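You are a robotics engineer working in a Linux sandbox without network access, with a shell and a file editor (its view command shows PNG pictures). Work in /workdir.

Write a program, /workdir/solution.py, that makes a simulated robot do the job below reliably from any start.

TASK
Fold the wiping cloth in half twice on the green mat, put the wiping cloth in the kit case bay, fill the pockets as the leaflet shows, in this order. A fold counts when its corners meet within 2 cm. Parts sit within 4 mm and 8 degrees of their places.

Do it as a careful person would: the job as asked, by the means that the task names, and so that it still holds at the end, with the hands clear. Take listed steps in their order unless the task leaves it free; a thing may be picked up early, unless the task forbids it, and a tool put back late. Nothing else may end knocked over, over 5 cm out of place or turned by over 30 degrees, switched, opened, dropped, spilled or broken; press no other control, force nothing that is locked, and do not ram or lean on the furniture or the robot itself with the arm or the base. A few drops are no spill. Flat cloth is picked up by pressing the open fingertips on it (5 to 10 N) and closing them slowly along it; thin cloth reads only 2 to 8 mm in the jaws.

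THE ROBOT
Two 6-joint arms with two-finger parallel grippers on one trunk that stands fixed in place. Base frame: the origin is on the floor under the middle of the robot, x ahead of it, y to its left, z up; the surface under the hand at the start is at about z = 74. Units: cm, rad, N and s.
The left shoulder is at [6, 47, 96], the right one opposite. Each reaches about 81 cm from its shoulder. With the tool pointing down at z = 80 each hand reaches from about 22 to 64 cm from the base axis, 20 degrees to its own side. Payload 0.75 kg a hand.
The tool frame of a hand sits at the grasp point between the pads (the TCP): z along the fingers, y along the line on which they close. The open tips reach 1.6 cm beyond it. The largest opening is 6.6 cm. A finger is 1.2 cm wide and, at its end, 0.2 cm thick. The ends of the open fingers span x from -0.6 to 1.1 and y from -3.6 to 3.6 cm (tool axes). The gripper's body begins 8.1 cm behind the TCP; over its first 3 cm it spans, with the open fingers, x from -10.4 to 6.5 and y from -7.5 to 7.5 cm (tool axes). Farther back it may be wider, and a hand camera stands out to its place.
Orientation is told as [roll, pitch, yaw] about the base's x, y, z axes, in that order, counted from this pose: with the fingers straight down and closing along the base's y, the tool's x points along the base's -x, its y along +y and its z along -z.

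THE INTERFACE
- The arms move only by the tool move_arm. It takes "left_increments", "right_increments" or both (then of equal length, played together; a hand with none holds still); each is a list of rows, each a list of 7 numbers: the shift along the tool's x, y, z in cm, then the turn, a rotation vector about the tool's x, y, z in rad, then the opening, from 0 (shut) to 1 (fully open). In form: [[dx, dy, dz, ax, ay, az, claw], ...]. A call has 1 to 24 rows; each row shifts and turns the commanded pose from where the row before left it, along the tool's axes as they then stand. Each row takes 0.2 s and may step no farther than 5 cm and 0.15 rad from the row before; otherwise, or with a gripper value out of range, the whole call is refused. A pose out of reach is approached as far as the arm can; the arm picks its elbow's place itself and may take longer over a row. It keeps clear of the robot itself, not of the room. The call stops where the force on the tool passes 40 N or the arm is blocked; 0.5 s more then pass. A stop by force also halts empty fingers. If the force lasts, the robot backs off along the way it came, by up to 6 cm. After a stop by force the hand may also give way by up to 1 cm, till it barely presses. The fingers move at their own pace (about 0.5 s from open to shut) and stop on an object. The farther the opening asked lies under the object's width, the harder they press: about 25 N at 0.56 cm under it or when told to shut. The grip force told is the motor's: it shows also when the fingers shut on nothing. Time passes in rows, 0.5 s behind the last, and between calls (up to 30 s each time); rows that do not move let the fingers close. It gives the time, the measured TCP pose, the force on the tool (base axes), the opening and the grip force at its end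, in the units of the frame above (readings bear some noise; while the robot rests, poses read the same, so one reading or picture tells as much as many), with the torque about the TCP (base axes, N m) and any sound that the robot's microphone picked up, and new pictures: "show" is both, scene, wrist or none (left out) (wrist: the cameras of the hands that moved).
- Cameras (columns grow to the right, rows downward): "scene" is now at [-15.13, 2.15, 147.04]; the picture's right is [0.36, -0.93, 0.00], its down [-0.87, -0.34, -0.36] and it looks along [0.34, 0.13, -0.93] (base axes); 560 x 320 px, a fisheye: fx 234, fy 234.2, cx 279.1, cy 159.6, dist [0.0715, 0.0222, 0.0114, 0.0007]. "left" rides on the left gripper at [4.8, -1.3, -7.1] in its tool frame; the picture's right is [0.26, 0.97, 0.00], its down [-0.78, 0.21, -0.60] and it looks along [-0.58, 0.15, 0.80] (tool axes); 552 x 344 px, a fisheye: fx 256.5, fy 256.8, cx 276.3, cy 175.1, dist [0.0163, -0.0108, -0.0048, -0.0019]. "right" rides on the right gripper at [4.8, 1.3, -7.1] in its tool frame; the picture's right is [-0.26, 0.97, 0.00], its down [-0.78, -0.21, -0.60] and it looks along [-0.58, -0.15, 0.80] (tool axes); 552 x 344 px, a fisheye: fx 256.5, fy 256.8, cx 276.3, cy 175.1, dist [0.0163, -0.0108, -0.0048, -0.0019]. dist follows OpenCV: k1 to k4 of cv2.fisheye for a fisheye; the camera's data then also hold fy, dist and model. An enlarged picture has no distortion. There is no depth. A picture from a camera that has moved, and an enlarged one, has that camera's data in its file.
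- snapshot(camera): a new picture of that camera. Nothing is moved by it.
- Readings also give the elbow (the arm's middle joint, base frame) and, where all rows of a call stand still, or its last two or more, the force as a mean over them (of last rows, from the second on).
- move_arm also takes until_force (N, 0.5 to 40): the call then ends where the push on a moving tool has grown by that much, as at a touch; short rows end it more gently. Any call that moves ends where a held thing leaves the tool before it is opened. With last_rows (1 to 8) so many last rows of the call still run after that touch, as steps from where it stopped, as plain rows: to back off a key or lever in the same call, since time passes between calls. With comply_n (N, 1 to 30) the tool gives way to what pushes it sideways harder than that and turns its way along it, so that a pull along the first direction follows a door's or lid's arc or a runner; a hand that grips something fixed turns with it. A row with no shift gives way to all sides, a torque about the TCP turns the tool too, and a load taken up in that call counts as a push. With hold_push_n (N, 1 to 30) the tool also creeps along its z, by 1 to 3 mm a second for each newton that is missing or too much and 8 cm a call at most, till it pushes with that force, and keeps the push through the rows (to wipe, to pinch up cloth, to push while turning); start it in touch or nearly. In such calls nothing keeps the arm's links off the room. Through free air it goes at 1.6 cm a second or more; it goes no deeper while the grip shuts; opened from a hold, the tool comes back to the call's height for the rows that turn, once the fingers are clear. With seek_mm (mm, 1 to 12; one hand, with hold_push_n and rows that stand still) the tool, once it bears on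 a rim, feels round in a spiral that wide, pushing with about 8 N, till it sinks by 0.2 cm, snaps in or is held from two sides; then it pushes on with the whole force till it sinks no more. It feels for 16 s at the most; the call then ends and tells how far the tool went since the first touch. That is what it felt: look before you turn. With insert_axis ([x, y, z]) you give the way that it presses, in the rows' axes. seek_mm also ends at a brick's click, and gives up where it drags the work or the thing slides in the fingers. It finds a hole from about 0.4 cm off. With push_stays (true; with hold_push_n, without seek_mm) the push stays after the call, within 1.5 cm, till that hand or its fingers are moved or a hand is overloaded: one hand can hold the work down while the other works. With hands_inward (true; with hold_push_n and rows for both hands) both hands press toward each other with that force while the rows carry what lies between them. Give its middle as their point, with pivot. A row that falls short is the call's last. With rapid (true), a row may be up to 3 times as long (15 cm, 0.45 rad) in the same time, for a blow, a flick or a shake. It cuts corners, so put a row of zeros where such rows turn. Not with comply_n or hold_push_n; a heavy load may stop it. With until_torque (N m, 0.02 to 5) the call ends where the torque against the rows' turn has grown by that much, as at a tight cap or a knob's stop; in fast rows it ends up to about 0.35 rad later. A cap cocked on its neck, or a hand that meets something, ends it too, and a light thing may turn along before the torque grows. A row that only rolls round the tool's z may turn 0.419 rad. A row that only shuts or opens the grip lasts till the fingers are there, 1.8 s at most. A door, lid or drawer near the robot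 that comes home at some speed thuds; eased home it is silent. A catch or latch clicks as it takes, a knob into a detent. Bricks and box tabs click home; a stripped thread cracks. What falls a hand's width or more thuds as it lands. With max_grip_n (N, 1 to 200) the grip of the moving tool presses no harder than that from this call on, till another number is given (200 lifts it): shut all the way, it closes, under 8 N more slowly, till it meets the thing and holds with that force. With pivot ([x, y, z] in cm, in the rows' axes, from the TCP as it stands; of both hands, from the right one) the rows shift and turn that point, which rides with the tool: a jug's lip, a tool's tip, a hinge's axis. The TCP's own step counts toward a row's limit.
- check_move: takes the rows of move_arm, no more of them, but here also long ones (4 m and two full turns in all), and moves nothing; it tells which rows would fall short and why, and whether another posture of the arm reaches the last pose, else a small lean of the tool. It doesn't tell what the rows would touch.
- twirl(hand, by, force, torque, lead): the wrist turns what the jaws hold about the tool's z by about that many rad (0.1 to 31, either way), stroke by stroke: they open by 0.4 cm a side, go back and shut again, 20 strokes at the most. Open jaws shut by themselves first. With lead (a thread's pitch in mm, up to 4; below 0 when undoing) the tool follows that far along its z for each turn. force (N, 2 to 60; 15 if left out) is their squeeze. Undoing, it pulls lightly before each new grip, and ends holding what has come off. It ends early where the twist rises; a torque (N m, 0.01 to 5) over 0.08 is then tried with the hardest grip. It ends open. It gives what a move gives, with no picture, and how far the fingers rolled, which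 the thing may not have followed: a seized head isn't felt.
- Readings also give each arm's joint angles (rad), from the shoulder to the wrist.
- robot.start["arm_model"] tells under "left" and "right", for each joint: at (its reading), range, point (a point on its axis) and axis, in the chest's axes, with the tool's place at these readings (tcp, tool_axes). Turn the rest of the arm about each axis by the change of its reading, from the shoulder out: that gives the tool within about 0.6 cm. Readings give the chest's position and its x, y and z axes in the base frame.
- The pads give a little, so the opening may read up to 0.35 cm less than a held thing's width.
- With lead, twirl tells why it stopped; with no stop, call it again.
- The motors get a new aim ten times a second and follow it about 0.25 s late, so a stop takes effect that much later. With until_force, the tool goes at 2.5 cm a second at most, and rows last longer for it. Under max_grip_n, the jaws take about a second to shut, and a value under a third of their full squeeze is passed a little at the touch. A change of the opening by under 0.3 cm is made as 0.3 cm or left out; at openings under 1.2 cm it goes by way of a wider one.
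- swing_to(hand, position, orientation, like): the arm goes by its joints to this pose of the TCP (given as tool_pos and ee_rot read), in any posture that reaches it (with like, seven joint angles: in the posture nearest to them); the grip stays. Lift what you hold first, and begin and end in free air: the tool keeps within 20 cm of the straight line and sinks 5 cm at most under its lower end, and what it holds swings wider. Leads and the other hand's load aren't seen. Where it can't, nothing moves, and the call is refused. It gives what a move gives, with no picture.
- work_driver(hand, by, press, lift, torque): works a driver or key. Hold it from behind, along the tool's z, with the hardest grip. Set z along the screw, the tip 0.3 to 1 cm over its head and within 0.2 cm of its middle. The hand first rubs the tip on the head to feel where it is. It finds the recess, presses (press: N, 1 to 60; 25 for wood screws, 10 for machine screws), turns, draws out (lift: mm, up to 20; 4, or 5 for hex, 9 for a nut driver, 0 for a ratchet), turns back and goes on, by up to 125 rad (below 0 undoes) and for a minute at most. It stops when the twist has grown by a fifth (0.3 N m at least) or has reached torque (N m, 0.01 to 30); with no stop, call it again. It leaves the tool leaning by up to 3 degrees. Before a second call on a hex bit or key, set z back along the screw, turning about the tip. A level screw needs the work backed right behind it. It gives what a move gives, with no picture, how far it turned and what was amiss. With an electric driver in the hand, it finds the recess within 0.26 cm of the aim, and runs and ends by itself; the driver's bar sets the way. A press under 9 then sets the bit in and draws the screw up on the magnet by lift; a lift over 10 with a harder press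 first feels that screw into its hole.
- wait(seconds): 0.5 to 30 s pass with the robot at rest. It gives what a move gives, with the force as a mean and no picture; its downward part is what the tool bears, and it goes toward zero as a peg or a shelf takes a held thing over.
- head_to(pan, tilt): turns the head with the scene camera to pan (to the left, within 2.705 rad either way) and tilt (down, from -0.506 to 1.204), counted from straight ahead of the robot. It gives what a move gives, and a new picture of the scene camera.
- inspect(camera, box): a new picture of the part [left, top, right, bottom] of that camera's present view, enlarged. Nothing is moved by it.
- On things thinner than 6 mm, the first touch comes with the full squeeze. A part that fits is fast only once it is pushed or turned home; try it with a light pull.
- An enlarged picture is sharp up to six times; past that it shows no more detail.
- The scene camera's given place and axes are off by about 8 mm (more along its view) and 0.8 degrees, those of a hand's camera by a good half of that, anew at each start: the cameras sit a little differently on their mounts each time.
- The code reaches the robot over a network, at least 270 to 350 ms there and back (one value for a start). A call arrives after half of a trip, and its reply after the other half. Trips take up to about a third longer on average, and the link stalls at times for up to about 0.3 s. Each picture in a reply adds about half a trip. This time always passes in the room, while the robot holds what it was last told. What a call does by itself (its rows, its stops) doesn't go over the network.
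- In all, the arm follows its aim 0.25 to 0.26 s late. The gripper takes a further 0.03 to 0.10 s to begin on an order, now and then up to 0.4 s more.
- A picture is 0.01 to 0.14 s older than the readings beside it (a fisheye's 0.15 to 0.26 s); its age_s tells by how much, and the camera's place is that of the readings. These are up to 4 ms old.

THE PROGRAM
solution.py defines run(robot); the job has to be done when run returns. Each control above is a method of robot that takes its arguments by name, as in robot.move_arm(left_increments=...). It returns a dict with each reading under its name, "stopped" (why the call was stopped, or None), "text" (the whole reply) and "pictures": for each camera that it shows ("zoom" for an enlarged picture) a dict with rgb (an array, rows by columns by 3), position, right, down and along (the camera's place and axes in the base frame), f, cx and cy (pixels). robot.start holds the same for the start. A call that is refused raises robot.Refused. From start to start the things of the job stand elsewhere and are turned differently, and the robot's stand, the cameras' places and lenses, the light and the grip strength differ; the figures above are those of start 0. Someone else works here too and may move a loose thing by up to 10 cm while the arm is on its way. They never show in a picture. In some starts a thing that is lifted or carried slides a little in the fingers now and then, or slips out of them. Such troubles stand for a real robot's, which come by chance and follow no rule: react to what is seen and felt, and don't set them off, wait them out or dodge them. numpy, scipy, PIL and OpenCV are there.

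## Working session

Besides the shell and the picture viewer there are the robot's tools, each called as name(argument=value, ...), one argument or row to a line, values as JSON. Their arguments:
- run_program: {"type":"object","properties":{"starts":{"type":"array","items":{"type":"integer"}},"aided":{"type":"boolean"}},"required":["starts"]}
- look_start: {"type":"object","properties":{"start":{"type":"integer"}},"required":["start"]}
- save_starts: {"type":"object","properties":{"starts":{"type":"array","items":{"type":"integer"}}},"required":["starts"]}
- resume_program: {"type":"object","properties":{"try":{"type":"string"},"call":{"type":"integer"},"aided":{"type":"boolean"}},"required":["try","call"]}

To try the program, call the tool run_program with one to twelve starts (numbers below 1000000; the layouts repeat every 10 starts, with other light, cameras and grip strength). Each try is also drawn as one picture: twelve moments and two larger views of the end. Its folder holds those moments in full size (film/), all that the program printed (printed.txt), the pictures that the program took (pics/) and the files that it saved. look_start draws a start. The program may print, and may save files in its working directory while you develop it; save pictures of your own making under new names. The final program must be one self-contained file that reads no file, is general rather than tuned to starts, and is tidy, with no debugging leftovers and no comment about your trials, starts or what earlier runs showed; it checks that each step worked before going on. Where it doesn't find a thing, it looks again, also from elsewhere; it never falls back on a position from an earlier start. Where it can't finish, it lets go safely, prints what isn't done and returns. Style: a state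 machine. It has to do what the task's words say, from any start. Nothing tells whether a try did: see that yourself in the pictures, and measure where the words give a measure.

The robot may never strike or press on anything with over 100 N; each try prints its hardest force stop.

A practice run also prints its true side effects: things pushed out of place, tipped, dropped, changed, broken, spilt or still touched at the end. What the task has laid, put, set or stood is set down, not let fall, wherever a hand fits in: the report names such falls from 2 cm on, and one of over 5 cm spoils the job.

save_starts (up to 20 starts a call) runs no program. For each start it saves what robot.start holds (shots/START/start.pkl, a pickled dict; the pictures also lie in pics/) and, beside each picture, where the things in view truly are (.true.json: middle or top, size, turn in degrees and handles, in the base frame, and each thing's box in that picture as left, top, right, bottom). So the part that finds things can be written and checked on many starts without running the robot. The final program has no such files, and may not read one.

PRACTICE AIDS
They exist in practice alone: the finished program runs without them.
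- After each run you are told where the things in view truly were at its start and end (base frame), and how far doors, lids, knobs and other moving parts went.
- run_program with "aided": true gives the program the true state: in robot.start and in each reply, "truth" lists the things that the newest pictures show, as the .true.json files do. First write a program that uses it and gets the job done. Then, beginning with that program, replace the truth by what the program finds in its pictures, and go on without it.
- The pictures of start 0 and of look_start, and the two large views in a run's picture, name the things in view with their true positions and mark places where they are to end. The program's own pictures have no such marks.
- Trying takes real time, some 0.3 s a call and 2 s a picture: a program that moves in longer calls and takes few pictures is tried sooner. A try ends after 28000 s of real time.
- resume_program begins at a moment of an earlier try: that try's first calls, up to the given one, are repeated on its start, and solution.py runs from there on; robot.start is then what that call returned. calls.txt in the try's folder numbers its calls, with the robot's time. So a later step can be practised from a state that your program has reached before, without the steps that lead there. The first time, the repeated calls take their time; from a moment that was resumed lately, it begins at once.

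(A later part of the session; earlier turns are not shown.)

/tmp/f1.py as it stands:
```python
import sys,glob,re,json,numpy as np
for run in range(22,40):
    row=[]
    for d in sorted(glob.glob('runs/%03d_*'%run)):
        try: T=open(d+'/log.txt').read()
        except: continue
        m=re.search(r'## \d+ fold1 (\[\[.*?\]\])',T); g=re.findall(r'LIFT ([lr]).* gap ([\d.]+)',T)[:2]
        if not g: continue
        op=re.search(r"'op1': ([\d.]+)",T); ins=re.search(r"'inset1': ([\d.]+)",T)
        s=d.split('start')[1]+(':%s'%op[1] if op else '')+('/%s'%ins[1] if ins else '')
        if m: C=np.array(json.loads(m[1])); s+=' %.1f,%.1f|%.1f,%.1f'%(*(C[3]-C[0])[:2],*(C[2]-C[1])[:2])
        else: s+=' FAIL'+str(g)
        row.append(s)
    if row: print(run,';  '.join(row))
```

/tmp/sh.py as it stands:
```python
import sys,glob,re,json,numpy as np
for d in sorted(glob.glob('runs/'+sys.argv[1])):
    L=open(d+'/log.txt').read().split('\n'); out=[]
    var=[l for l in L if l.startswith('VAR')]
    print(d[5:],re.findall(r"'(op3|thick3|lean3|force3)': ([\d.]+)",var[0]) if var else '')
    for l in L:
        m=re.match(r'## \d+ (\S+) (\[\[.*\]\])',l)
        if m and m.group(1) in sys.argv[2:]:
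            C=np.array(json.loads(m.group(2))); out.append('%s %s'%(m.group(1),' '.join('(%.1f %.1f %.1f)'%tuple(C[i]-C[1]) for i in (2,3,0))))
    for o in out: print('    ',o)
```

```bash
cd /workdir && cat src/40_cloth.py
```

```text
# ---------------------------------------------------------------- seeing the cloth

class Cloth:
    """The cloth's outline as the scene camera shows it."""

    STEP = 0.15

    def __init__(self, rig, centre, span=50.0, height=0.2):
        self.view = rig.zoom(rectangle(at(centre, TABLE), 0, span, span))
        grid = level_grid(at(centre, TABLE + height), 0, span, span, self.STEP)
        mask = sample(yellow_mask(self.view).astype(np.float32), self.view.project(grid)) > 0.5
        self.points = grid[largest(ndimage.binary_opening(mask, iterations=2))] * [1, 1, 0]
        self.area = len(self.points) * self.STEP ** 2
        if self.area < 30:
            raise Trouble("the cloth is not in view")
        middle, sides, angle = cv2.minAreaRect(self.points[:, :2].astype(np.float32))
        self.centre = at(middle, 0)
        self.length, self.width = max(sides), min(sides)
        self.yaw = np.radians(angle) + (np.pi / 2 if sides[1] > sides[0] else 0)

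    def axis(self, direction):
        """The direction along the cloth's sides that is nearest to this one."""
        return toward(heading(direction) + wrap(self.yaw - heading(direction), np.pi / 2))

    def corner(self, direction):
        return self.points[np.argmax(self.points @ direction)]

    def edge(self, point, direction):
        """Where the line through this point leaves the cloth in this direction."""
        offsets = self.points - point
        return point + direction * (offsets[abs(offsets @ left_of(direction)) < 0.6] @ direction).max()


# ---------------------------------------------------------------- handling cloth

def park(rig, arms=None):
    rig.move({arm: [arm.upright([34, 33 * arm.side, 98], -0.9 * arm.side)] for arm in arms or rig.arms})


def withdraw(rig, arms):
    """Takes the hands up and outward, then out of the scene camera's way."""
    rig.move({arm: [arm.reaching(at(arm.tip + [1, 4 * arm.side, 0], 90), arm.pose.R)] for arm in arms})
    park(rig, arms)


def press_on(rig, goals, opening, force):
    """Lowers the fingertips onto the cloth and presses them on it."""
    for height, step in ((6, 3.0), (2.2, 2.0), (1.2, 0.5), (0.4, 0.4)):
        rig.move({arm: [raised(goal, height)] for arm, goal in goals.items()}, step, still=1, opening=opening)
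    rig.grip(goals, [opening] * 8, hold_push_n=force)


def closing_gaps(opening, last=0.0):
    return [*np.linspace(opening, 1.3, int((opening - 1.3) / 0.45) + 1), last, last, last]


def pinch(rig, plans, force):
    """Presses the open fingers on the cloth and closes them along it, by each arm's (pose, opening) steps."""
    opening = next(iter(plans.values()))[0][1]
    press_on(rig, {arm: plan[0][0] for arm, plan in plans.items()}, opening, force)
    for _ in range(4):
        if rig.follow(plans, hold_push_n=force):
            break
        plans = {arm: plan[min(sum(gap > arm.gap for _, gap in plan[1:]), len(plan) - 3):]
                 for arm, plan in plans.items()}


def edge_pinch_plan(edge, inward, R, opening, thickness, most, margin=0.9, last=0.0):
    """Steps in which one finger stays on the cloth while the other sweeps its edge in along the mat."""
    pinned = at(edge, TABLE) + inward * (opening - margin)
    plan = []
    for gap in closing_gaps(opening, last):
        angle = min(np.arcsin(min(thickness / max(gap, 1.3), 1)), most)
        height = (max(gap, 0.5) / 2 + 0.2) * np.sin(angle) + 0.5 * abs(R[2, 0])
        plan.append((tipped(pinned - inward * gap / 2 * np.cos(angle) + UP * height, tilt(inward, angle) @ R), gap))
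    return plan


def across(arm, tips, closing, least=0.0, facing=1):
    """The tool's turn with a level closing line, leaned inward about that line as far as the reach needs."""
    inward = left_of(closing) * -np.sign(left_of(closing)[1]) * arm.side
    R = rz(heading(inward * facing)) @ TOOL_DOWN
    return tilt(inward, arm.lean_for([tip + UP * height for tip in tips for height in (0, 5)], R, inward, least)) @ R


def let_go(rig, shifts, openings):
    """Opens the fingers step by step, each hand shifting by half of its opening along its direction."""
    rig.play({arm: [(direction * step / 2, STILL, opening) for step, opening in zip(np.diff([0, *openings]), openings)]
              for arm, direction in shifts.items()})


def slide(rig, holds, centre, goal, angle, thickness, stretch=0.04):
    """Slides the cloth under a shut fingertip of each hand, turning it about its centre."""
    steps = np.linspace(0, 1, int(max(abs(angle) * 12, norm((goal - centre)[:2])) / 1.2) + 3)
    plans = {}
    for arm, hold in holds.items():
        tips = [at(centre + (goal - centre) * t + rz(angle * t) @ (hold - centre) * (1 + stretch * min(1, 4 * t)),
                   TABLE + thickness) for t in steps]
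        out = toward(arm.bearing(tips[-1]))
        turns = [rz(arm.bearing(tips[-1]) + angle * (t - 1) * OPT['spin'] - 0.8) @ TOOL_DOWN for t in steps]
        lean = arm.lean_for(tips, turns[-1], out)
        plans[arm] = [(tipped(tip, tilt(out, max(lean * t, arm.lean_for([tip], R, out))) @ R), 0.0) for t, tip, R in zip(steps, tips, turns)]
        plans[arm] += plans[arm][-1:]
    press_on(rig, {arm: plan[0][0] for arm, plan in plans.items()}, 0.0, 4)
    rig.follow(plans, hold_push_n=4)
    rig.move({arm: [raised(arm.pose, 10)] for arm in holds}, step=2)
    withdraw(rig, holds)


def fold_by_hanging(rig, cloth, goal):
    """Lifts the cloth by the middle of its sides, so that its halves hang together, and lays it down so."""
    ahead = cloth.axis(AHEAD)
    corners = np.array([cloth.corner(ahead * a + left_of(ahead) * b) for a, b in ((1, 1), (1, -1), (-1, -1), (-1, 1))])
    centre, diagonals = corners.mean(0), unit(corners[:2] - corners[2:])
    ahead, half = unit(diagonals.sum(0)), norm(corners - corners.mean(0)).mean() / np.sqrt(2)
    offsets = {arm: left_of(ahead) * arm.side * (half - OPT['inset1']) for arm in rig.arms}
    turns = {arm: across(arm, [at(centre + offsets[arm], TABLE)], ahead) for arm in rig.arms}
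    pinch(rig, {arm: [(tipped(at(centre + offsets[arm], TABLE + 0.15), turns[arm]), gap) for gap in closing_gaps(OPT['op1'])]
                for arm in rig.arms}, 6)

    def go(*stations, **options):
        rig.move({arm: [arm.reaching(at(point + rz(-heading(ahead) * turned) @ offsets[arm] * 0.99, TABLE + height),
                                     tilt(AHEAD, lean) @ rz(-heading(ahead) * turned) @ turns[arm])
                        for point, height, turned, lean in stations] for arm in rig.arms}, **options)

    go((centre, 7, 0, 0), step=1.5, still=1)
    state(rig, 'LIFT')
    if min(arm.gap for arm in rig.arms) < 0.1:
        return False
    drop = half - 1.7
    end = goal - AHEAD * (half / 2 - 1.85)
    begin = end + AHEAD * (drop + 3)
    go((centre, drop + 4, 0, 0), step=2)
    go(*[(centre + (begin - centre) * t, drop + 4, t, 0) for t in (0.25, 0.5, 0.75, 1)], step=2, still=3)
    go((begin, drop + 0.9, 1, 0), (end + AHEAD * (drop - 2), drop - 2.4, 1, 0.08), (end + AHEAD * drop / 2, drop / 2, 1, 0.28),
       (end + AHEAD * 2, 2.6, 1, 0.4), (end, 1.1, 1, 0.4), step=1.2, still=1)
    let_go(rig, {arm: -AHEAD for arm in rig.arms}, (1.5, 2.6, 2.6))
    go((end - AHEAD * 3.2, 2.6, 1, 0.4), (end - AHEAD * 4.2, 10, 1, 0.4), step=1.2)
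    withdraw(rig, rig.arms)
    return True


def fold_back(rig, cloth, goal):
    """Lifts the strip by its near hem, lays its free half down upside down and the held half on top of that."""
    ahead = cloth.axis(AHEAD)
    left = left_of(ahead)
    corner, spine = cloth.corner(-ahead - left), cloth.corner(-ahead + left)
    insets = {rig.right: OPT['inset'], rig.left: (spine - corner) @ left - OPT['spine']}
    edges = {arm: cloth.edge(corner + left * inset, -ahead) for arm, inset in insets.items()}
    side, facing, opening = OPT['side'], OPT['facing'], OPT['op2']
    turns = {arm: across(arm, [at(edge, TABLE)], ahead, side, facing) for arm, edge in edges.items()}
    rig.move({arm: [arm.upright([36, 30 * arm.side, 98], -0.3 * arm.side * facing)] for arm in edges})
    rig.move({arm: [arm.reaching(at(edge + ahead * 5 + left * arm.side * 4, 90), turns[arm])] for arm, edge in edges.items()}, opening=opening)
    pinch(rig, {arm: edge_pinch_plan(edge, ahead, turns[arm], opening, OPT['thick2'], 0.08) for arm, edge in edges.items()}, OPT['force2'])
    slid = {arm: (arm.tip - edge) @ left for arm, edge in edges.items()}
    note('depth', [round((a.tip - edges[a]) @ ahead, 1) for a in edges], 'slid', np.round(list(slid.values()), 1))
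    asides = {arm: insets[arm] + slid[arm] * OPT['keep'] for arm in edges}
    hem = opening - 0.9

    def go(corner, ahead, *stations, **options):
        rig.move({arm: [tipped(tip, across(arm, [tip], ahead, side, facing))
                        for tip in (at(corner + ahead * along + left_of(ahead) * aside, TABLE + height) for along, height in stations)]
                  for arm, aside in asides.items()}, **options)

    go(corner, ahead, (hem + 1, 6.5), step=1.5, still=1)
    state(rig, 'LIFT', edges); look(rig, 'lift2', corner + left * 8 + ahead * 4, 26)
    if min(arm.gap for arm in edges) < 0.1:
        return False
    drop = 32.3 - hem
    corner, ahead = goal - AHEAD * 8.2 - LEFT * 8.2, AHEAD
    go(corner, ahead, (2, 16), (0, drop + 4), (-3.4, drop + 4), step=2, still=4)
    rig.zoom(rectangle(at(goal + AHEAD * 10, 75), 0, 50, 50)); tell(rig, 'hang2')
    go(corner, ahead, (-3.4, drop + 0.9), (1.6, drop - 2.4), (19.5, drop - 17.8), step=1.2, still=1)
    radius = 16.1 - hem
    go(corner, ahead, (16, radius - 0.5), step=1.2, still=1)
    seen = Cloth(rig, goal, 30); tell(rig, 'up2')
    near, other = seen.corner(-AHEAD - LEFT), seen.corner(-AHEAD + LEFT)
    ahead = -left_of(unit(other - near))
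    note('shift', near - corner, 'yaw', round(heading(ahead), 2))
    corner = near + left_of(ahead) * OPT['dy']
    end, low = hem - OPT['lag'], OPT['low']
    go(corner, ahead, (end + 8, radius - 2), (end + 3.5, 6.5), (end + 1.2, 3.9), step=1.2, still=1)
    go(corner, ahead, (end + 0.3, low + 0.9), step=0.7, still=1)
    go(corner, ahead, (end, low), step=0.5, still=1)
    look(rig, 'laid2', goal, 28); note('tip', rig.right.tip - near)
    let_go(rig, {arm: -ahead for arm in edges}, (1.5, 3, 4.2, 4.2))
    go(corner, ahead, (end - 2.1 - OPT['sweep'], low + 1.5), (end - 2.6 - OPT['sweep'], 11), step=1.2)
    withdraw(rig, edges)
    return True


def twist(rig, centre, goal, angle):
    """Turns and shifts the folded cloth under the open fingertips of the nearer hand."""
    arm = rig.left if centre[1] + goal[1] > 0 else rig.right
    steps = np.linspace(0, 1, int(max(abs(angle) / 0.1, norm((goal - centre)[:2]))) + 3)
    plan = []
    for t in [*steps, 1]:
        tip = at(centre + (goal - centre) * t, TABLE + 0.7)
        R = rz(arm.bearing(goal) + angle * (t - 0.5)) @ TOOL_DOWN
        out = unit(at(R[:, 0], 0)) * np.sign(R[:, 0] @ (tip - arm.shoulder))
        plan.append((tipped(tip, tilt(out, arm.lean_for([tip], R, out)) @ R), FULL_GAP))
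    rig.move({arm: [raised(plan[0][0], 14)]}, opening=FULL_GAP)
    press_on(rig, {arm: plan[0][0]}, FULL_GAP, 5)
    rig.follow({arm: plan}, hold_push_n=5)
    rig.move({arm: [raised(arm.pose, 10)]}, step=2)
    withdraw(rig, [arm])


def shovel(rig, edge, out):
    """Slips a finger of the right hand under the cloth's edge, while the left hand holds the cloth down, and shuts."""
    arm = rig.right
    spot = at(edge - out * OPT['pin'], TABLE + 0.7)
    pin = tipped(spot, across(rig.left, [spot], left_of(out), 0.5, -1))

    def pose(depth, height, gap=FULL_GAP, aside=0.0):
        lean = 0.8 + (OPT['ramp'] - 0.8) * gap / FULL_GAP
        lower = out * np.cos(lean) - UP * np.sin(lean)
        return tipped(at(edge - out * depth + left_of(out) * aside, TABLE + height) - lower * (gap / 2 + 0.2),
                      tilt(-out, lean) @ rz(heading(left_of(out))) @ TOOL_DOWN)

    rig.move({rig.left: [rig.left.upright([36, 28, 98], 0.3), raised(pin, 12)]}, opening=0)
    press_on(rig, {rig.left: pin}, 0.0, 5)
    rig.grip([rig.left], [0.0] * 2, hold_push_n=5, push_stays=True)
    rig.move({arm: [arm.reaching(at(edge + out * 10, 90), tilt(-out, 0.65) @ rz(heading(left_of(out))) @ TOOL_DOWN), pose(-2, 8)]}, opening=FULL_GAP)
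    for height, step in ((2.2, 2.0), (1.2, 0.5), (0.3, 0.4)):
        rig.move({arm: [pose(-1.5, height)]}, step, still=1)
    down = dict(hold_push_n=OPT['down'], insert_axis=[float(v) for v in arm.aim.T @ -UP])
    rig.grip([arm], [FULL_GAP] * 6, **down)
    low = lambda: rz(-heading(-out)) @ (arm.tip + arm.pose.R[:, 1] * -np.sign(arm.pose.R[2, 1]) * (arm.gap / 2 + 0.2) - edge)
    note('down', low(), arm.force); look(rig, 'down3', edge, 20)
    depths = np.linspace(-1.5, OPT['under'], 13)
    rig.follow({arm: [(pose(depth, 0, aside=OPT['saw'] * np.sin(k * np.pi / 3)), FULL_GAP) for k, depth in enumerate(depths)] + [(pose(depths[-1], 0), FULL_GAP)]}, **down)
    note('under', low()); look(rig, 'under3', edge, 20); rig.snapshot(arm)
    depth = low()[0]
    rig.follow({arm: [(pose(depth, 0.1 * (FULL_GAP - gap), gap), gap) for gap in closing_gaps(FULL_GAP)]})
    note('shut', low(), arm.gap); look(rig, 'shut3', edge, 20)
    rig.move({rig.left: [raised(rig.left.pose, 9)]}, step=2)
    withdraw(rig, [rig.left])


def draw_into_bay(rig, cloth, bay, entry, half):
    """Takes the folded cloth by its spine and draws it over the case's rim, so that it never hangs."""
    arm = rig.right
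    out = cloth.axis(entry)
    edge = cloth.edge(cloth.centre, out)
    R = rz(heading(left_of(out))) @ TOOL_DOWN
    shovel(rig, edge, out)
    hold = at(arm.tip, 0)
    depth = 2.0
    line = at(bay, 0)
    rim, end = line - entry * half, line + entry * (min(half - 0.6, 9.3) - depth)
    angle = wrap(heading(entry) - heading(out))

    def pose(point, height, turned=1, lead=0.7):
        return arm.reaching(at(point, TABLE + height), rz(angle * turned) @ tilt(out, -lead) @ R)

    high = 6.4
    rig.move({arm: [pose(hold + out * 1.0, 4, 0, 0.78)]}, step=1, still=1)
    state(rig, 'LIFT', [arm]); look(rig, 'lift3', hold - out * 4, 30)
    lead = 0.35
    rig.move({arm: [pose(rim - entry * 13, 5.5), pose(rim - entry * 5, high)]}, step=1.2, still=1)
    rig.settle({arm: pose(rim - entry * 5, high)}, 0.5); look(rig, 'rim3', rim - entry * 8, 36)
    rig.move({arm: [pose(rim + entry * 2, high), pose(rim + entry * 7, high - 1)]}, step=1.2, still=1); look(rig, 'half3', rim, 36)
    rig.move({arm: [pose(end - entry * 3, 4.3, 1, lead), pose(end, 3.0, 1, lead)]}, step=1.2, still=1); look(rig, 'in3', bay, 36)
    rig.move({arm: [pose(end, 1.7, 1, lead)]}, step=1, still=1)
    let_go(rig, {arm: STILL}, (1.8, 2.8, 2.8))
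    rig.move({arm: [pose(end + entry * 1.8, 6, 1, lead), pose(end + entry * 1.8, 14, 1, lead)]}, step=1.2)
    rig.move({arm: [arm.upright([25, -55, 102], 0)]})
```

```bash
cd /workdir && cat dev/base.py dev/f1.py dev/spy.py dev/build.sh
```

```text
OPT={}
def survey(rig):
    rig.move({a:[a.upright([30,45*a.side,106],0)] for a in rig.arms})
    rig.aim_head(0,0.8)
    sc=rig.zoom(rectangle(np.array([46,4,74.]),0,56,62)); mat=find_mat(sc); V=[]
    for dx,dy,z,yaw,lean in ((-14,16,100,0,0),(-16,16,89,0,0),(-6,16,92,.7,.55),(0,17,92,2.6,0),(0,26,97,2.0,0),(-14,17,89,1.5,0)):
        rig.move({a:[a.upright(at(mat,z)+[dx,dy*a.side,0],-yaw*a.side,lean)] for a in rig.arms},still=3)
        V+=[(a,rig.snapshot(a)) for a in rig.arms]
    mat,ag=calibrate_arms(rig,mat,V); ag2=calibrate_scene(rig,mat,sc)
    note('mat',mat*[1,1,57.3],ag,ag2,'rise',rig.left.rise,'dq',*[np.degrees(a.error[6:]) for a in rig.arms])
    pickle.dump((mat,rig.scene_error,[(a.error,a.rise) for a in rig.arms]),open('cal.pkl','wb'))
    return mat
def spread(C):
    D=norm(C[:,None]-C[None]); E=norm((C[:,None]-C[None])[...,:2])
    return 'pairs %s diag %s xy %.1f'%(np.array([D[0,3],D[1,2],D[0,1],D[2,3]]).round(1),np.array([D[0,2],D[1,3]]).round(1),E.max())
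def tell(rig,tag):
    t=TRUTH['wiping cloth']; C=np.array(t['own_corners'])
    note('##',len(rig.robot.log),tag,t['own_corners'],t['lies_open'],t['top_z'],spread(C)); return C
def look(rig,tag,c,w=40):
    rig.zoom(rectangle(at(c,75),0,w,w)); return tell(rig,tag)
def rel(C,yaw=0): return ((C-at(C.mean(0),74))@rz(yaw)).round(1).tolist()
def true_bay():
    B=np.array(TRUTH['kit case bay']['top']); k=(B-TRUTH['kit case']['centre'])*[1,1,0]; ax=unit(left_of(k))
    to=min([ax,-ax,unit(k),-unit(k)],key=lambda x:abs(wrap(heading(x)+1.571))); return B,to,12.2 if abs(to@ax)>.5 else 9.7
def first(rig,mat,Y):
    park(rig); c=Cloth(rig,mat,54); tell(rig,'start'); note('seen',c.centre,c.length,c.width,c.area)
    goal=np.array([42.,Y,0])
    if not fold_by_hanging(rig,c,goal): return
    c=Cloth(rig,goal,44); C=tell(rig,'fold1'); note('MISS1',(C[3]-C[0])[:2].round(1),(C[2]-C[1])[:2].round(1))
    y=c.axis(LEFT); x=-left_of(y); goal=np.array([42.8,Y,0])
    slide(rig,{a:c.centre+y*a.side*OPT['arm']+x*a.side*OPT['leadin'] for a in rig.arms},c.centre,goal,-heading(y)-.1,.3)
    c=Cloth(rig,goal,44); C=tell(rig,'turned'); note('MISS1',(C[3]-C[0])[:2].round(1),(C[2]-C[1])[:2].round(1),'len',norm(C[0]-C[1]).round(1),norm(C[2]-C[3]).round(1),heading(c.axis(AHEAD)).round(2))
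    return c
def second(rig,c,mat):
    p=np.array([41.5,c.centre[1],0])
    if not fold_back(rig,c,p): return
    c=Cloth(rig,p,32,.4); C=tell(rig,'fold2'); note('MISS2',rel(C),spread(C)); return c
def third(rig,c):
    B,to,half=true_bay(); goal=at(B-to*(half+26.3),0)
    goal+=left_of(to)*(np.clip(goal[0],35,47)-goal[0])
    twist(rig,c.centre,goal,wrap(heading(to)-heading(c.axis(AHEAD))))
    c=Cloth(rig,goal,32,.4); C=tell(rig,'twisted'); note('MISST',rel(C,heading(to)),spread(C),wrap(heading(to)-heading(c.axis(to))).round(2),(c.centre-goal).round(1))
    B,to,half=true_bay()
    draw_into_bay(rig,c,B,to,half); C=look(rig,'bay',B,36); note('MISS3',rel(C,heading(to)),spread(C),TRUTH['wiping cloth']['lies_open'],'case',(true_bay()[0]-B).round(1))
def main(robot):
    rig=Rig(robot); mat=survey(rig); v=NO//10%100%12; Y=[7,2,2,3,3,2,3,4.5,2,2][NO%10]
    F=dict(op2=[5.0,4.4,5.0][v%3],force2=[7,10][v//6],low=[1.2,2.0][v//3%2],sweep=[0,0,1.5][v%3])
    G=dict(side=.17,facing=-1) if v%2 else dict(side=.5,facing=1)
    T=dict(pin=[5,7][v//2%2],under=2.8,saw=[0,.7][v//4%2],ramp=[1.05,1.05,.92][v//4],down=3)
    var=dict(F,**G,**T); OPT.update(var,spin=1,arm=12,leadin=2,op1=4.4,inset1=1.9,inset=1.9,spine=2.2,thick2=.15,keep=.3,dy=0,lag=.6); note('VAR',var)
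    c=first(rig,mat,Y); c=c and second(rig,c,mat)
    if c: third(rig,c)


import os, pickle, time, traceback
np.set_printoptions(precision=2, suppress=True, linewidth=220)
_out = []
def note(*a):
    if not _out: _out.append(open('log.txt', 'w', buffering=1))
    print(*a, file=_out[0])
TRUTH = {}
NO = int(os.getcwd().split('start')[-1].split('_')[0]) if 'start' in os.getcwd() else 0
class Spy:
    def __init__(s, robot):
        s._r = robot; s.start = robot.start; s.Refused = robot.Refused; s.log = []; s._upd(robot.start); s.t0 = time.time()
        pickle.dump(robot.start, open('start.pkl', 'wb'))
    def _upd(s, r):
        for t in r.get('truth') or []: TRUTH[t['name']] = t
    def __getattr__(s, name):
        def f(**kw):
            t = time.time(); r = getattr(s._r, name)(**kw); s._upd(r)
            s.log.append(dict(n=len(s.log) + 1, name=name, kw=kw, wall=time.time() - t, r={k: v for k, v in r.items() if k != 'pictures'},
                              pics={c: {a: b for a, b in p.items() if a != 'rgb'} for c, p in (r.get('pictures') or {}).items()}))
            if r.get('stopped') or 'out of reach' in r['text']:
                note('   !!', len(s.log), name, r.get('stopped'), [l for l in r['text'].split('\n') if 'out of reach' in l])
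            return r
        return f
    def save(s): pickle.dump(s.log, open('log.pkl', 'wb'))
def state(rig, tag, arms=None):
    for a in arms or rig.arms:
        P = a.pose
        note(len(rig.robot.log), tag, a.name[0], P.p, 'tilt', np.degrees(P.R[:2, 2]).round(1), 'F', a.force, 'Tx %.2f' % (P.R.T @ a.torque)[0], 'gap', a.gap, a.squeeze)
def run(robot):
    spy = Spy(robot)
    try: main(spy)
    except Exception: note(traceback.format_exc()); print(traceback.format_exc()[-600:])
    finally: spy.save(); note('wall', time.time() - spy.t0)
#!/bin/bash
cd /workdir; cat src/[1-8]*.py dev/spy.py "$@" > solution.py; python3 -m py_compile solution.py && echo built
```

```bash
cd /workdir && sed -n '/^def fold_by_hanging/,/^def twist/p' dev/old_cloth_032.py; python3 /tmp/sh.py '033_*' fold2 twisted shut3 lift3 rim3 half3 in3 bay; for k in 56 67 78; do echo == $k; tail -22 runs/033_start$k/log.txt | cut -c1-220; done
```

```text
def fold_by_hanging(rig, cloth, goal, insets, opening, force, side=0.0, lead=0.4, shift=0.0, skew=0.0, tag='1'):
    """Lifts the cloth by the middle of its sides, so that its halves hang together, and lays it down so."""
    ahead = cloth.axis(AHEAD)
    corners = np.array([cloth.corner(ahead * a + left_of(ahead) * b) for a, b in ((1, 1), (1, -1), (-1, -1), (-1, 1))])
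    centre, half = corners.mean(0), norm(corners[:2] - corners[:1:-1]).mean() / 2
    ahead = unit((corners[0] + corners[1] - corners[2] - corners[3]))
    ahead = rz(skew) @ ahead
    centre = centre + ahead * shift
    left = left_of(ahead)
    offsets = {arm: cloth.edge(centre, left * arm.side) - centre - left * arm.side * inset for arm, inset in zip(rig.arms, insets)}
    turns = {arm: across(arm, [at(centre + offsets[arm], TABLE)], ahead, side, -1 if side else 1) for arm in rig.arms}
    if side:
        rig.move({arm: [arm.upright([36, 28 * arm.side, 98], 0.3 * arm.side)] for arm in rig.arms}, opening=opening)
        rig.move({arm: [arm.reaching(at(centre + offsets[arm] + left * arm.side * 5, 88), turns[arm])] for arm in rig.arms})
    pinch(rig, {arm: [(tipped(at(centre + offsets[arm], TABLE + 0.15 + 0.5 * side), turns[arm]), gap) for gap in closing_gaps(opening)]
                for arm in rig.arms}, force)
    note('tips', *[rz(-heading(ahead)) @ (arm.tip - centre - offsets[arm]) for arm in rig.arms], 'half', half)
    if side: look(rig, 'pinched' + tag, centre, 40)

    def go(*stations, **options):
        rig.move({arm: [arm.reaching(at(point + rz(-heading(ahead) * turned) @ offsets[arm] * 0.99, TABLE + height),
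                                     tilt(AHEAD, lean * lead / 0.4) @ rz(-heading(ahead) * turned) @ turns[arm])
                        for point, height, turned, lean in stations] for arm in rig.arms}, **options)

    go((centre, 7, 0, 0), step=1.5, still=1)
    state(rig, 'LIFT')
    if side: look(rig, 'lift' + tag, centre, 36)
    if min(arm.gap for arm in rig.arms) < 0.1:
        return False
    drop = 14.7
    end = goal - AHEAD * 6.3
    begin = end + AHEAD * (drop + 3)
    go((centre, drop + 4, 0, 0), step=2)
    go(*[(centre + (begin - centre) * t, drop + 4, t, 0) for t in (0.25, 0.5, 0.75, 1)], step=2, still=3)
    if side: look(rig, 'hang' + tag, begin + AHEAD * 8, 40)
    go((begin, drop + 0.9, 1, 0), (end + AHEAD * (drop - 2), drop - 2.4, 1, 0.08), (end + AHEAD * drop / 2, drop / 2, 1, 0.28),
       (end + AHEAD * 2, 2.6, 1, 0.4), (end, 1.1 + side, 1, 0.4), step=1.2, still=1)
    if side: look(rig, 'laid' + tag, goal, 30)
    let_go(rig, {arm: -AHEAD for arm in rig.arms}, (1.5, 2.6, 2.6))
    go((end - AHEAD * 3.2, 2.6, 1, 0.4), (end - AHEAD * 4.2, 10, 1, 0.4), step=1.2)
    withdraw(rig, rig.arms)
    return True


def twist(rig, centre, goal, angle):
033_start1 []
     fold2 (0.8 0.2 0.0) (-1.3 -0.3 -0.5) (-3.9 1.5 -0.5)
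     twisted (0.2 -0.5 0.1) (0.0 1.3 -0.4) (2.2 3.7 -0.4)
     shut3 (0.2 -0.3 0.1) (0.0 1.2 -0.4) (2.3 3.6 -0.4)
     lift3 (0.3 0.2 -0.3) (0.0 1.4 -0.8) (2.4 3.7 -0.8)
     rim3 (0.3 0.3 -0.4) (0.0 1.5 -0.8) (2.4 3.8 -0.8)
     half3 (0.3 0.1 -0.3) (-0.7 0.1 -3.1) (1.8 2.8 -3.5)
     in3 (0.5 0.3 -0.5) (-0.3 1.9 -0.8) (2.1 4.0 -0.8)
     bay (0.4 0.3 -0.5) (-0.3 1.9 -0.8) (2.0 4.1 -0.8)
033_start101 []
     fold2 (-0.9 0.4 -0.4) (0.2 -2.6 -0.5) (-3.5 0.6 -0.5)
     twisted (0.4 0.8 -0.4) (-2.7 0.1 -0.5) (0.9 3.5 -0.4)
     shut3 (0.5 0.8 -0.4) (-2.6 0.0 -0.5) (0.9 3.5 -0.4)
     lift3 (0.4 0.7 -0.3) (-2.7 -0.1 -0.5) (0.8 3.4 -0.4)
     rim3 (0.6 0.6 0.1) (-2.9 -0.1 0.0) (1.3 3.2 -0.4)
     half3 (0.1 0.2 -1.4) (-2.4 0.4 -0.5) (0.3 1.8 -3.4)
     in3 (0.6 1.1 -0.1) (-3.1 -0.1 -0.3) (1.0 3.4 -0.4)
     bay (0.6 1.0 -0.1) (-3.0 -0.2 -0.3) (1.1 3.3 -0.4)
033_start112 []
033_start12 []
     fold2 (-12.3 -18.6 -0.4) (-12.4 -19.2 -0.7) (-11.1 -4.6 -0.7)
     twisted (-20.9 7.8 -0.4) (-21.5 7.8 -0.7) (-4.5 16.5 -0.7)
     shut3 (-19.8 8.5 -1.4) (-20.5 8.5 -1.6) (-3.0 16.7 -1.6)
     lift3 (-19.3 10.0 -1.6) (-20.1 9.9 -1.8) (-2.7 16.7 -1.8)
     rim3 (-14.8 13.6 -5.4) (-15.6 13.7 -5.6) (3.4 15.1 -5.6)
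     half3 (-15.3 12.2 -6.3) (-16.5 12.6 -6.5) (-0.2 14.9 -6.5)
     in3 (-15.4 13.1 -4.1) (-16.7 13.5 -4.2) (0.2 15.9 -4.0)
     bay (-16.4 14.4 -0.6) (-17.4 14.7 -0.7) (-0.1 16.9 -0.3)
033_start23 []
     fold2 (-2.1 -0.6 -0.3) (-2.1 -0.7 -0.5) (-8.6 6.7 -0.5)
     twisted (-0.6 2.2 -0.3) (-0.7 2.1 -0.4) (6.4 9.0 -0.4)
     shut3 (-0.6 2.1 -0.3) (-0.8 2.3 -0.5) (6.3 9.2 -0.5)
     lift3 (-0.7 2.2 -0.2) (-0.9 2.5 -0.5) (6.0 9.3 -0.5)
     rim3 (-0.6 2.3 -0.2) (-0.9 2.6 -0.4) (6.7 9.5 -0.4)
     half3 (-0.9 1.9 -0.5) (-1.0 3.0 -1.3) (5.2 8.0 -4.2)
     in3 (-0.8 2.2 -0.2) (-1.2 3.2 -0.4) (5.4 9.8 -0.4)
     bay (-0.7 2.3 -0.1) (-1.2 2.7 -0.3) (5.5 9.2 -0.3)
033_start30 []
033_start45 []
     fold2 (-9.8 -16.3 -1.1) (-9.1 -17.5 -1.1) (-10.1 -0.5 -1.1)
     twisted (-19.0 -2.4 -0.9) (-19.3 -3.7 -0.9) (-9.5 10.2 -0.9)
     shut3 (-18.9 -2.6 -0.9) (-19.3 -4.0 -0.9) (-9.6 10.3 -0.9)
     lift3 (-19.0 -1.8 -0.9) (-19.4 -3.1 -0.9) (-9.4 10.5 -0.9)
     rim3 (-19.0 -1.8 -0.9) (-19.4 -3.1 -0.9) (-9.4 10.5 -0.9)
     half3 (-19.0 -1.8 -0.9) (-19.4 -3.1 -0.9) (-9.4 10.5 -0.9)
     in3 (-19.0 -1.8 -0.9) (-19.4 -3.1 -0.9) (-9.4 10.5 -0.9)
     bay (-19.0 -1.8 -0.9) (-19.4 -3.1 -0.9) (-9.4 10.5 -0.9)
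033_start56 []
     fold2 (-8.5 -15.3 0.3) (-9.2 -16.3 -0.2) (-9.8 -5.8 -0.2)
     twisted (-15.5 7.9 0.0) (-16.6 8.5 -0.2) (-6.1 9.7 -0.2)
     shut3 (-15.1 8.4 -0.5) (-16.2 8.8 -0.7) (-5.6 10.2 -0.7)
     lift3 (-14.8 9.0 -0.4) (-15.4 9.4 -0.6) (-5.1 10.6 -0.6)
     rim3 (-13.1 9.4 -5.0) (-13.7 10.1 -5.5) (-2.9 12.3 -5.5)
     half3 (-14.7 8.7 -4.3) (-15.4 9.5 -4.8) (-5.2 12.2 -4.8)
     in3 (-15.0 5.1 -4.0) (-15.6 5.1 -4.3) (-8.2 9.2 -4.3)
     bay (-15.0 0.4 -2.9) (-14.4 -3.6 -2.9) (-9.3 6.1 -2.9)
033_start67 []
     fold2 (-1.6 -2.2 -0.8) (-2.8 -3.2 -1.0) (-9.7 3.7 -0.7)
     twisted (-2.6 1.1 -0.9) (-3.4 2.8 -1.1) (3.8 10.0 -1.1)
     shut3 (-2.6 1.2 -0.9) (-3.3 3.0 -1.2) (3.9 10.3 -1.0)
     lift3 (-2.7 1.1 -0.7) (-3.2 2.6 -0.9) (4.0 10.8 -0.9)
     rim3 (-2.1 0.9 -0.1) (-2.0 2.1 -0.2) (6.5 9.9 0.0)
     half3 (-2.0 0.9 -0.2) (-1.9 2.2 -0.3) (5.8 10.0 -0.3)
     in3 (-2.1 0.7 -0.2) (-2.2 1.9 -0.3) (4.8 10.4 -0.1)
     bay (-2.0 0.5 -0.2) (-2.1 1.7 -0.3) (4.7 10.3 -0.1)
033_start78 []
     fold2 (-11.5 -5.3 0.7) (-12.2 -5.7 -0.1) (-11.9 8.8 -0.1)
     twisted (-8.5 10.5 0.0) (-9.2 9.7 -0.1) (4.3 14.1 -0.1)
     shut3 (-8.5 9.9 0.0) (-9.1 9.1 -0.1) (3.9 13.8 -0.1)
     lift3 (-8.3 9.6 -0.9) (-8.9 9.0 -1.0) (4.2 13.7 -1.0)
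     rim3 (-2.8 10.4 -5.5) (-3.5 10.0 -5.5) (10.9 8.1 -5.5)
     half3 (-3.0 11.1 -4.1) (-3.8 11.2 -4.2) (11.4 12.0 -4.2)
     in3 (-4.4 10.1 -3.4) (-5.2 10.1 -3.7) (9.7 12.9 -3.7)
     bay (-5.7 12.1 -0.3) (-6.4 12.0 -0.5) (8.3 15.2 -0.5)
033_start89 []
     fold2 (-1.1 -0.4 1.7) (6.2 -5.5 -0.6) (-4.1 -0.8 -0.5)
     twisted (-1.0 1.3 0.7) (0.2 -8.1 -0.2) (-2.7 2.7 0.0)
     shut3 (-1.1 1.3 0.6) (0.1 -8.4 -0.2) (-2.8 2.6 0.1)
     lift3 (-0.9 0.8 0.6) (-0.5 -8.2 -0.2) (-2.5 2.9 0.1)
     rim3 (-0.8 0.9 0.6) (-1.8 -8.3 -0.1) (-1.8 3.3 0.2)
     half3 (-1.0 -0.2 0.0) (-5.6 -6.3 1.6) (-1.8 3.1 -0.2)
     in3 (-0.6 -0.2 1.0) (-4.0 -6.7 1.7) (-2.0 3.0 0.0)
     bay (-0.6 -0.1 1.0) (-4.1 -6.7 1.8) (-2.1 3.0 0.1)
033_start94 []
     fold2 (-1.4 -0.4 -0.1) (2.6 -5.4 0.1) (-2.3 -0.9 -0.3)
     twisted (-0.9 1.0 -0.1) (-4.1 -4.5 0.1) (-1.7 1.8 -0.3)
     shut3 (-1.0 1.1 -0.1) (-4.1 -4.5 0.0) (-1.7 1.8 -0.3)
     lift3 (-0.9 0.8 0.0) (-4.2 -4.4 0.1) (-1.7 1.9 -0.2)
     rim3 (-1.0 0.8 0.0) (-5.1 -3.3 0.1) (-1.2 2.2 -0.2)
     half3 (-1.8 -0.4 0.1) (-4.5 -1.6 0.6) (-1.5 2.2 -0.7)
     in3 (-1.8 0.0 -0.1) (-4.7 -1.9 0.1) (-1.3 2.4 -0.2)
     bay (-1.8 0.0 -0.1) (-4.6 -2.0 0.1) (-1.3 2.4 -0.2)
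== 56
## 65 up2 [[32.1, 4.6, 74.1], [47.4, 9.4, 74.6], [49.5, -3.7, 85.0], [31.9, -6.5, 74.1]] 0.39 86.8 pairs [11.1 16.9 16.  20.9] diag [22.1 22.2] xy 22.2
shift [-1.25 -1.85  0.  ] yaw 0.17
## 69 laid2 [[32.2, 4.5, 74.1], [41.4, 9.4, 74.3], [35.3, -5.1, 76.3], [31.9, -6.6, 74.1]] 0.3 78.5 pairs [11.1 15.9 10.4  4.3] diag [10.3 18.6] xy 18.6
tip [ 3.25  2.61 76.52]
## 74 fold2 [[30.6, 3.9, 74.1], [40.4, 9.7, 74.3], [31.9, -5.6, 74.6], [31.2, -6.6, 74.1]] 0.32 78.2 pairs [10.5 17.5 11.4  1.3] diag [ 9.6 18.7] xy 18.7
MISS2 [[-2.9, 3.6, 0.1], [6.9, 9.4, 0.3], [-1.6, -5.9, 0.6], [-2.3, -7.0, 0.1]] pairs [10.5 17.5 11.4  1.3] diag [ 9.6 18.7] xy 18.7
## 85 twisted [[40.0, 11.6, 74.1], [46.1, 1.9, 74.3], [30.6, 9.8, 74.3], [29.5, 10.4, 74.1]] 0.31 77.6 pairs [10.6 17.4 11.5  1.3] diag [ 9.6 18.7] xy 18.6
MISST [[-3.2, 3.4, 0.1], [6.4, 9.7, 0.3], [-1.3, -6.0, 0.3], [-1.9, -7.1, 0.1]] pairs [10.6 17.4 11.5  1.3] diag [ 9.6 18.7] xy 18.6 -0.2 [ 0.2 -0.5  0. ]
down [-1.37 -0.27 74.31] [-4.3 -6.6  7.5]
## 98 down3 [[40.1, 11.4, 74.1], [46.6, 1.6, 74.3], [30.8, 8.9, 74.3], [29.7, 9.4, 74.1]] 0.32 77.7 pairs [10.6 17.4 11.8  1.2] diag [ 9.6 18.6] xy 18.6
under [ 2.19 -0.72 74.31]
## 100 under3 [[40.2, 11.4, 74.1], [46.8, 1.7, 74.3], [30.9, 8.8, 74.3], [29.9, 9.3, 74.1]] 0.31 77.7 pairs [10.5 17.4 11.7  1.1] diag [ 9.7 18.5] xy 18.5
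shut [ 2.77 -0.61 74.34] 0.63
## 103 shut3 [[41.0, 11.4, 74.1], [46.6, 1.2, 74.8], [31.5, 9.6, 74.3], [30.4, 10.0, 74.1]] 0.29 77.9 pairs [10.7 17.3 11.7  1.2] diag [ 9.7 18.4] xy 18.4
107 LIFT r [40.09 -2.34 76.91] tilt [-8.5 38.3] F [ 3.5  3.7 -3.2] Tx 0.00 gap 0.41 32.8
## 108 lift3 [[40.8, 9.9, 74.1], [45.9, -0.7, 74.7], [31.1, 8.3, 74.3], [30.5, 8.7, 74.1]] 0.29 78.3 pairs [10.4 17.3 11.8  0.7] diag [ 9.8 18.1] xy 18.0
## 113 rim3 [[41.5, -4.5, 74.1], [44.4, -16.8, 79.6], [31.3, -7.4, 74.6], [30.7, -6.7, 74.1]] 0.23 83.6 pairs [11.  16.9 13.8  1. ] diag [10.6 17.9] xy 17.0
## 115 half3 [[39.3, -14.0, 74.1], [44.5, -26.2, 78.9], [29.8, -17.5, 74.6], [29.1, -16.7, 74.1]] 0.27 81.5 pairs [10.6 17.6 14.1  1.2] diag [10.1 18.7] xy 18.1
## 117 in3 [[35.2, -26.6, 74.1], [43.4, -35.8, 78.4], [28.4, -30.7, 74.4], [27.8, -30.7, 74.1]] 0.24 81.2 pairs [ 8.5 16.3 13.1  0.7] diag [ 7.9 17. ] xy 16.4
## 122 bay [[33.6, -31.6, 74.1], [42.9, -37.7, 77.0], [27.9, -37.3, 74.1], [28.5, -41.3, 74.1]] 0.22 80.7 pairs [11.  15.3 11.5  4. ] diag [ 8.1 15.1] xy 15.0
MISS3 [[-5.4, 0.3, 0.1], [0.6, 9.7, 3.0], [0.4, -5.3, 0.1], [4.4, -4.7, 0.1]] pairs [11.  15.3 11.5  4. ] diag [ 8.1 15.1] xy 15.0 0.22 case [  7.5 -15.9   0. ]
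wall 745.1634097099304
== 67
## 69 laid2 [[28.5, 1.1, 74.4], [38.1, -3.1, 75.8], [38.2, -4.6, 74.9], [35.1, -5.7, 74.1]] 0.32 77.0 pairs [ 9.5  1.8 10.6  3.4] diag [11.3  4.3] xy 11.3
tip [ 3.    3.01 75.34]
## 74 fold2 [[26.8, 0.9, 74.4], [36.5, -2.8, 75.1], [34.9, -5.0, 74.3], [33.7, -6.0, 74.1]] 0.33 76.8 pairs [ 9.8  2.8 10.4  1.6] diag [10.   4.4] xy 10.4
MISS2 [[-6.2, 4.1, 0.4], [3.5, 0.4, 1.1], [1.9, -1.8, 0.3], [0.7, -2.8, 0.1]] pairs [ 9.8  2.8 10.4  1.6] diag [10.   4.4] xy 10.4
## 85 twisted [[32.0, 20.5, 74.1], [28.2, 10.5, 75.2], [25.6, 11.6, 74.3], [24.8, 13.3, 74.1]] 0.33 76.9 pairs [10.2  3.  10.8  1.9] diag [11.   4.5] xy 11.0
MISST [[-5.9, 5.2, 0.1], [3.5, 0.1, 1.2], [2.1, -2.4, 0.3], [0.3, -2.9, 0.1]] pairs [10.2  3.  10.8  1.9] diag [11.   4.5] xy 11.0 -0.05 [-0.2 -0.4  0. ]
down [-1.43  0.01 74.18] [-5.4 -6.8  6.8]
## 98 down3 [[32.1, 20.2, 74.3], [28.4, 10.0, 75.2], [25.8, 11.1, 74.3], [25.1, 12.9, 74.1]] 0.33 77.7 pairs [10.1  3.  10.9  1.9] diag [11.1  4.5] xy 11.1
under [ 2.41 -0.63 74.2 ]
## 100 under3 [[32.2, 20.1, 74.3], [28.4, 9.9, 75.2], [25.9, 11.0, 74.3], [25.1, 12.8, 74.1]] 0.33 77.8 pairs [10.2  2.9 10.9  2. ] diag [11.1  4.5] xy 11.1
shut [ 2.99  0.1  74.21] 0.66
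## 103 shut3 [[32.4, 20.1, 74.3], [28.5, 9.8, 75.3], [25.9, 11.0, 74.4], [25.2, 12.8, 74.1]] 0.32 78.5 pairs [10.3  3.  11.1  2. ] diag [11.2  4.6] xy 11.2
107 LIFT r [36.1   0.33 77.18] tilt [-7.8 38.4] F [ 4.   3.7 -3.5] Tx -0.03 gap 0.31 33.3
## 108 lift3 [[32.2, 18.0, 74.1], [28.2, 7.2, 75.0], [25.5, 8.3, 74.3], [25.0, 9.8, 74.1]] 0.31 79.6 pairs [10.9  3.  11.6  1.6] diag [11.8  4.2] xy 11.8
## 112 rim3 [[29.4, 3.1, 74.3], [22.9, -6.8, 74.3], [20.8, -5.9, 74.2], [20.9, -4.7, 74.1]] 0.27 84.2 pairs [11.5  2.3 11.8  1.2] diag [12.4  2.9] xy 12.4
## 114 half3 [[29.5, -7.1, 74.1], [23.7, -17.1, 74.4], [21.7, -16.2, 74.2], [21.8, -14.9, 74.1]] 0.29 82.9 pairs [11.   2.2 11.6  1.3] diag [12.   2.9] xy 12.0
   !! 115 move_arm stopped in row 12 (right hand): the force on the tool passed its limit at 40 N (the readings are from after the stop); the commanded pose is now the measured one []
## 116 in3 [[29.7, -18.3, 74.3], [24.9, -28.7, 74.4], [22.8, -28.0, 74.2], [22.7, -26.8, 74.1]] 0.26 82.8 pairs [11.   2.2 11.5  1.2] diag [11.9  2.9] xy 11.9
   !! 117 move_arm stopped in row 5 (right hand): the force on the tool passed its limit at 51 N (the readings are from after the stop); the commanded pose is now the measured one []
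## 121 bay [[29.6, -18.3, 74.3], [24.9, -28.6, 74.4], [22.9, -28.1, 74.2], [22.8, -26.9, 74.1]] 0.26 82.4 pairs [11.   2.1 11.3  1.2] diag [11.9  2.7] xy 11.9
MISS3 [[-6.5, 5.5, 0.3], [3.1, -0.6, 0.4], [2.3, -2.5, 0.2], [1.1, -2.4, 0.1]] pairs [11.   2.1 11.3  1.2] diag [11.9  2.7] xy 11.9 0.26 case [  7.  -16.6   0. ]
wall 726.8287143707275
== 78
shift [-1.25 -1.7   0.  ] yaw 0.04
## 69 laid2 [[31.5, 6.5, 74.1], [43.2, -2.4, 74.2], [34.3, -6.5, 77.5], [31.3, -8.1, 74.1]] 0.31 78.1 pairs [14.6 10.3 14.7  4.8] diag [13.7 13.2] xy 14.7
tip [ 2.85  2.01 75.58]
## 74 fold2 [[30.5, 6.6, 74.1], [42.4, -2.2, 74.2], [30.9, -7.5, 74.9], [30.2, -7.9, 74.1]] 0.33 78.2 pairs [14.5 12.7 14.8  1.1] diag [14.1 13.5] xy 14.8
MISS2 [[-3.0, 9.4, 0.1], [8.9, 0.5, 0.2], [-2.6, -4.8, 0.9], [-3.3, -5.2, 0.1]] pairs [14.5 12.7 14.8  1.1] diag [14.1 13.5] xy 14.8
## 85 twisted [[46.3, 10.9, 74.1], [42.0, -3.2, 74.2], [33.5, 7.3, 74.2], [32.8, 6.5, 74.1]] 0.32 78.3 pairs [14.2 13.5 14.7  1.1] diag [13.3 13.4] xy 14.7
MISST [[-6.3, 7.0, 0.1], [8.2, 4.2, 0.2], [-1.4, -5.3, 0.2], [-0.5, -5.9, 0.1]] pairs [14.2 13.5 14.7  1.1] diag [13.3 13.4] xy 14.7 -0.46 [-1.  -0.6  0. ]
down [-1.38 -0.14 74.41] [-10.7  -6.7   5.8]
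## 98 down3 [[46.5, 10.4, 74.1], [42.5, -3.7, 74.2], [34.1, 6.7, 74.2], [33.3, 6.0, 74.1]] 0.32 78.1 pairs [13.9 13.4 14.7  1.1] diag [12.9 13.4] xy 14.7
under [ 2.28 -0.68 74.41]
## 100 under3 [[46.5, 10.4, 74.1], [42.6, -3.8, 74.2], [34.1, 6.7, 74.2], [33.4, 5.9, 74.1]] 0.32 78.1 pairs [13.9 13.5 14.7  1.1] diag [12.9 13.4] xy 14.7
shut [ 3.52  0.04 74.79] 0.29
## 103 shut3 [[46.5, 10.3, 74.1], [42.6, -3.5, 74.2], [34.1, 6.4, 74.2], [33.5, 5.6, 74.1]] 0.3 78.3 pairs [13.8 13.  14.3  1. ] diag [13.  12.9] xy 14.3
107 LIFT r [47.48 -3.33 76.84] tilt [-14.9  36.6] F [ 7.1  4.6 -3.6] Tx -0.06 gap 0.26 33.2
## 108 lift3 [[46.8, 8.8, 74.1], [42.6, -4.9, 75.1], [34.3, 4.7, 74.2], [33.7, 4.1, 74.1]] 0.31 78.7 pairs [13.9 12.7 14.4  0.9] diag [13.2 12.7] xy 14.3
## 113 rim3 [[49.8, -8.7, 74.1], [38.9, -16.8, 79.6], [36.1, -6.4, 74.1], [35.4, -6.8, 74.1]] 0.25 83.4 pairs [14.5 12.1 14.7  0.8] diag [13.9 11.9] xy 14.5
## 115 half3 [[48.5, -15.5, 74.1], [37.1, -27.5, 78.3], [34.1, -16.4, 74.2], [33.3, -16.3, 74.1]] 0.29 82.0 pairs [15.2 12.2 17.1  0.8] diag [14.4 12.6] xy 16.6
## 117 in3 [[45.5, -25.4, 74.1], [35.8, -38.3, 77.8], [31.4, -28.2, 74.4], [30.6, -28.2, 74.1]] 0.27 81.9 pairs [15.2 11.5 16.6  0.9] diag [14.4 11.9] xy 16.1
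   !! 118 move_arm stopped in row 4 (right hand): the force on the tool passed its limit at 43 N (the readings are from after the stop); the commanded pose is now the measured one []
## 122 bay [[45.3, -26.4, 74.1], [37.0, -41.6, 74.6], [31.3, -29.5, 74.3], [30.6, -29.6, 74.1]] 0.29 80.9 pairs [15.  13.4 17.3  0.7] diag [14.3 13.6] xy 17.3
MISS3 [[-6.3, 8.6, 0.1], [9.7, 2.0, 0.6], [-1.8, -5.0, 0.3], [-1.6, -5.6, 0.1]] pairs [15.  13.4 17.3  0.7] diag [14.3 13.6] xy 17.3 0.29 case [  4.1 -20.    0. ]
wall 770.1440553665161
```

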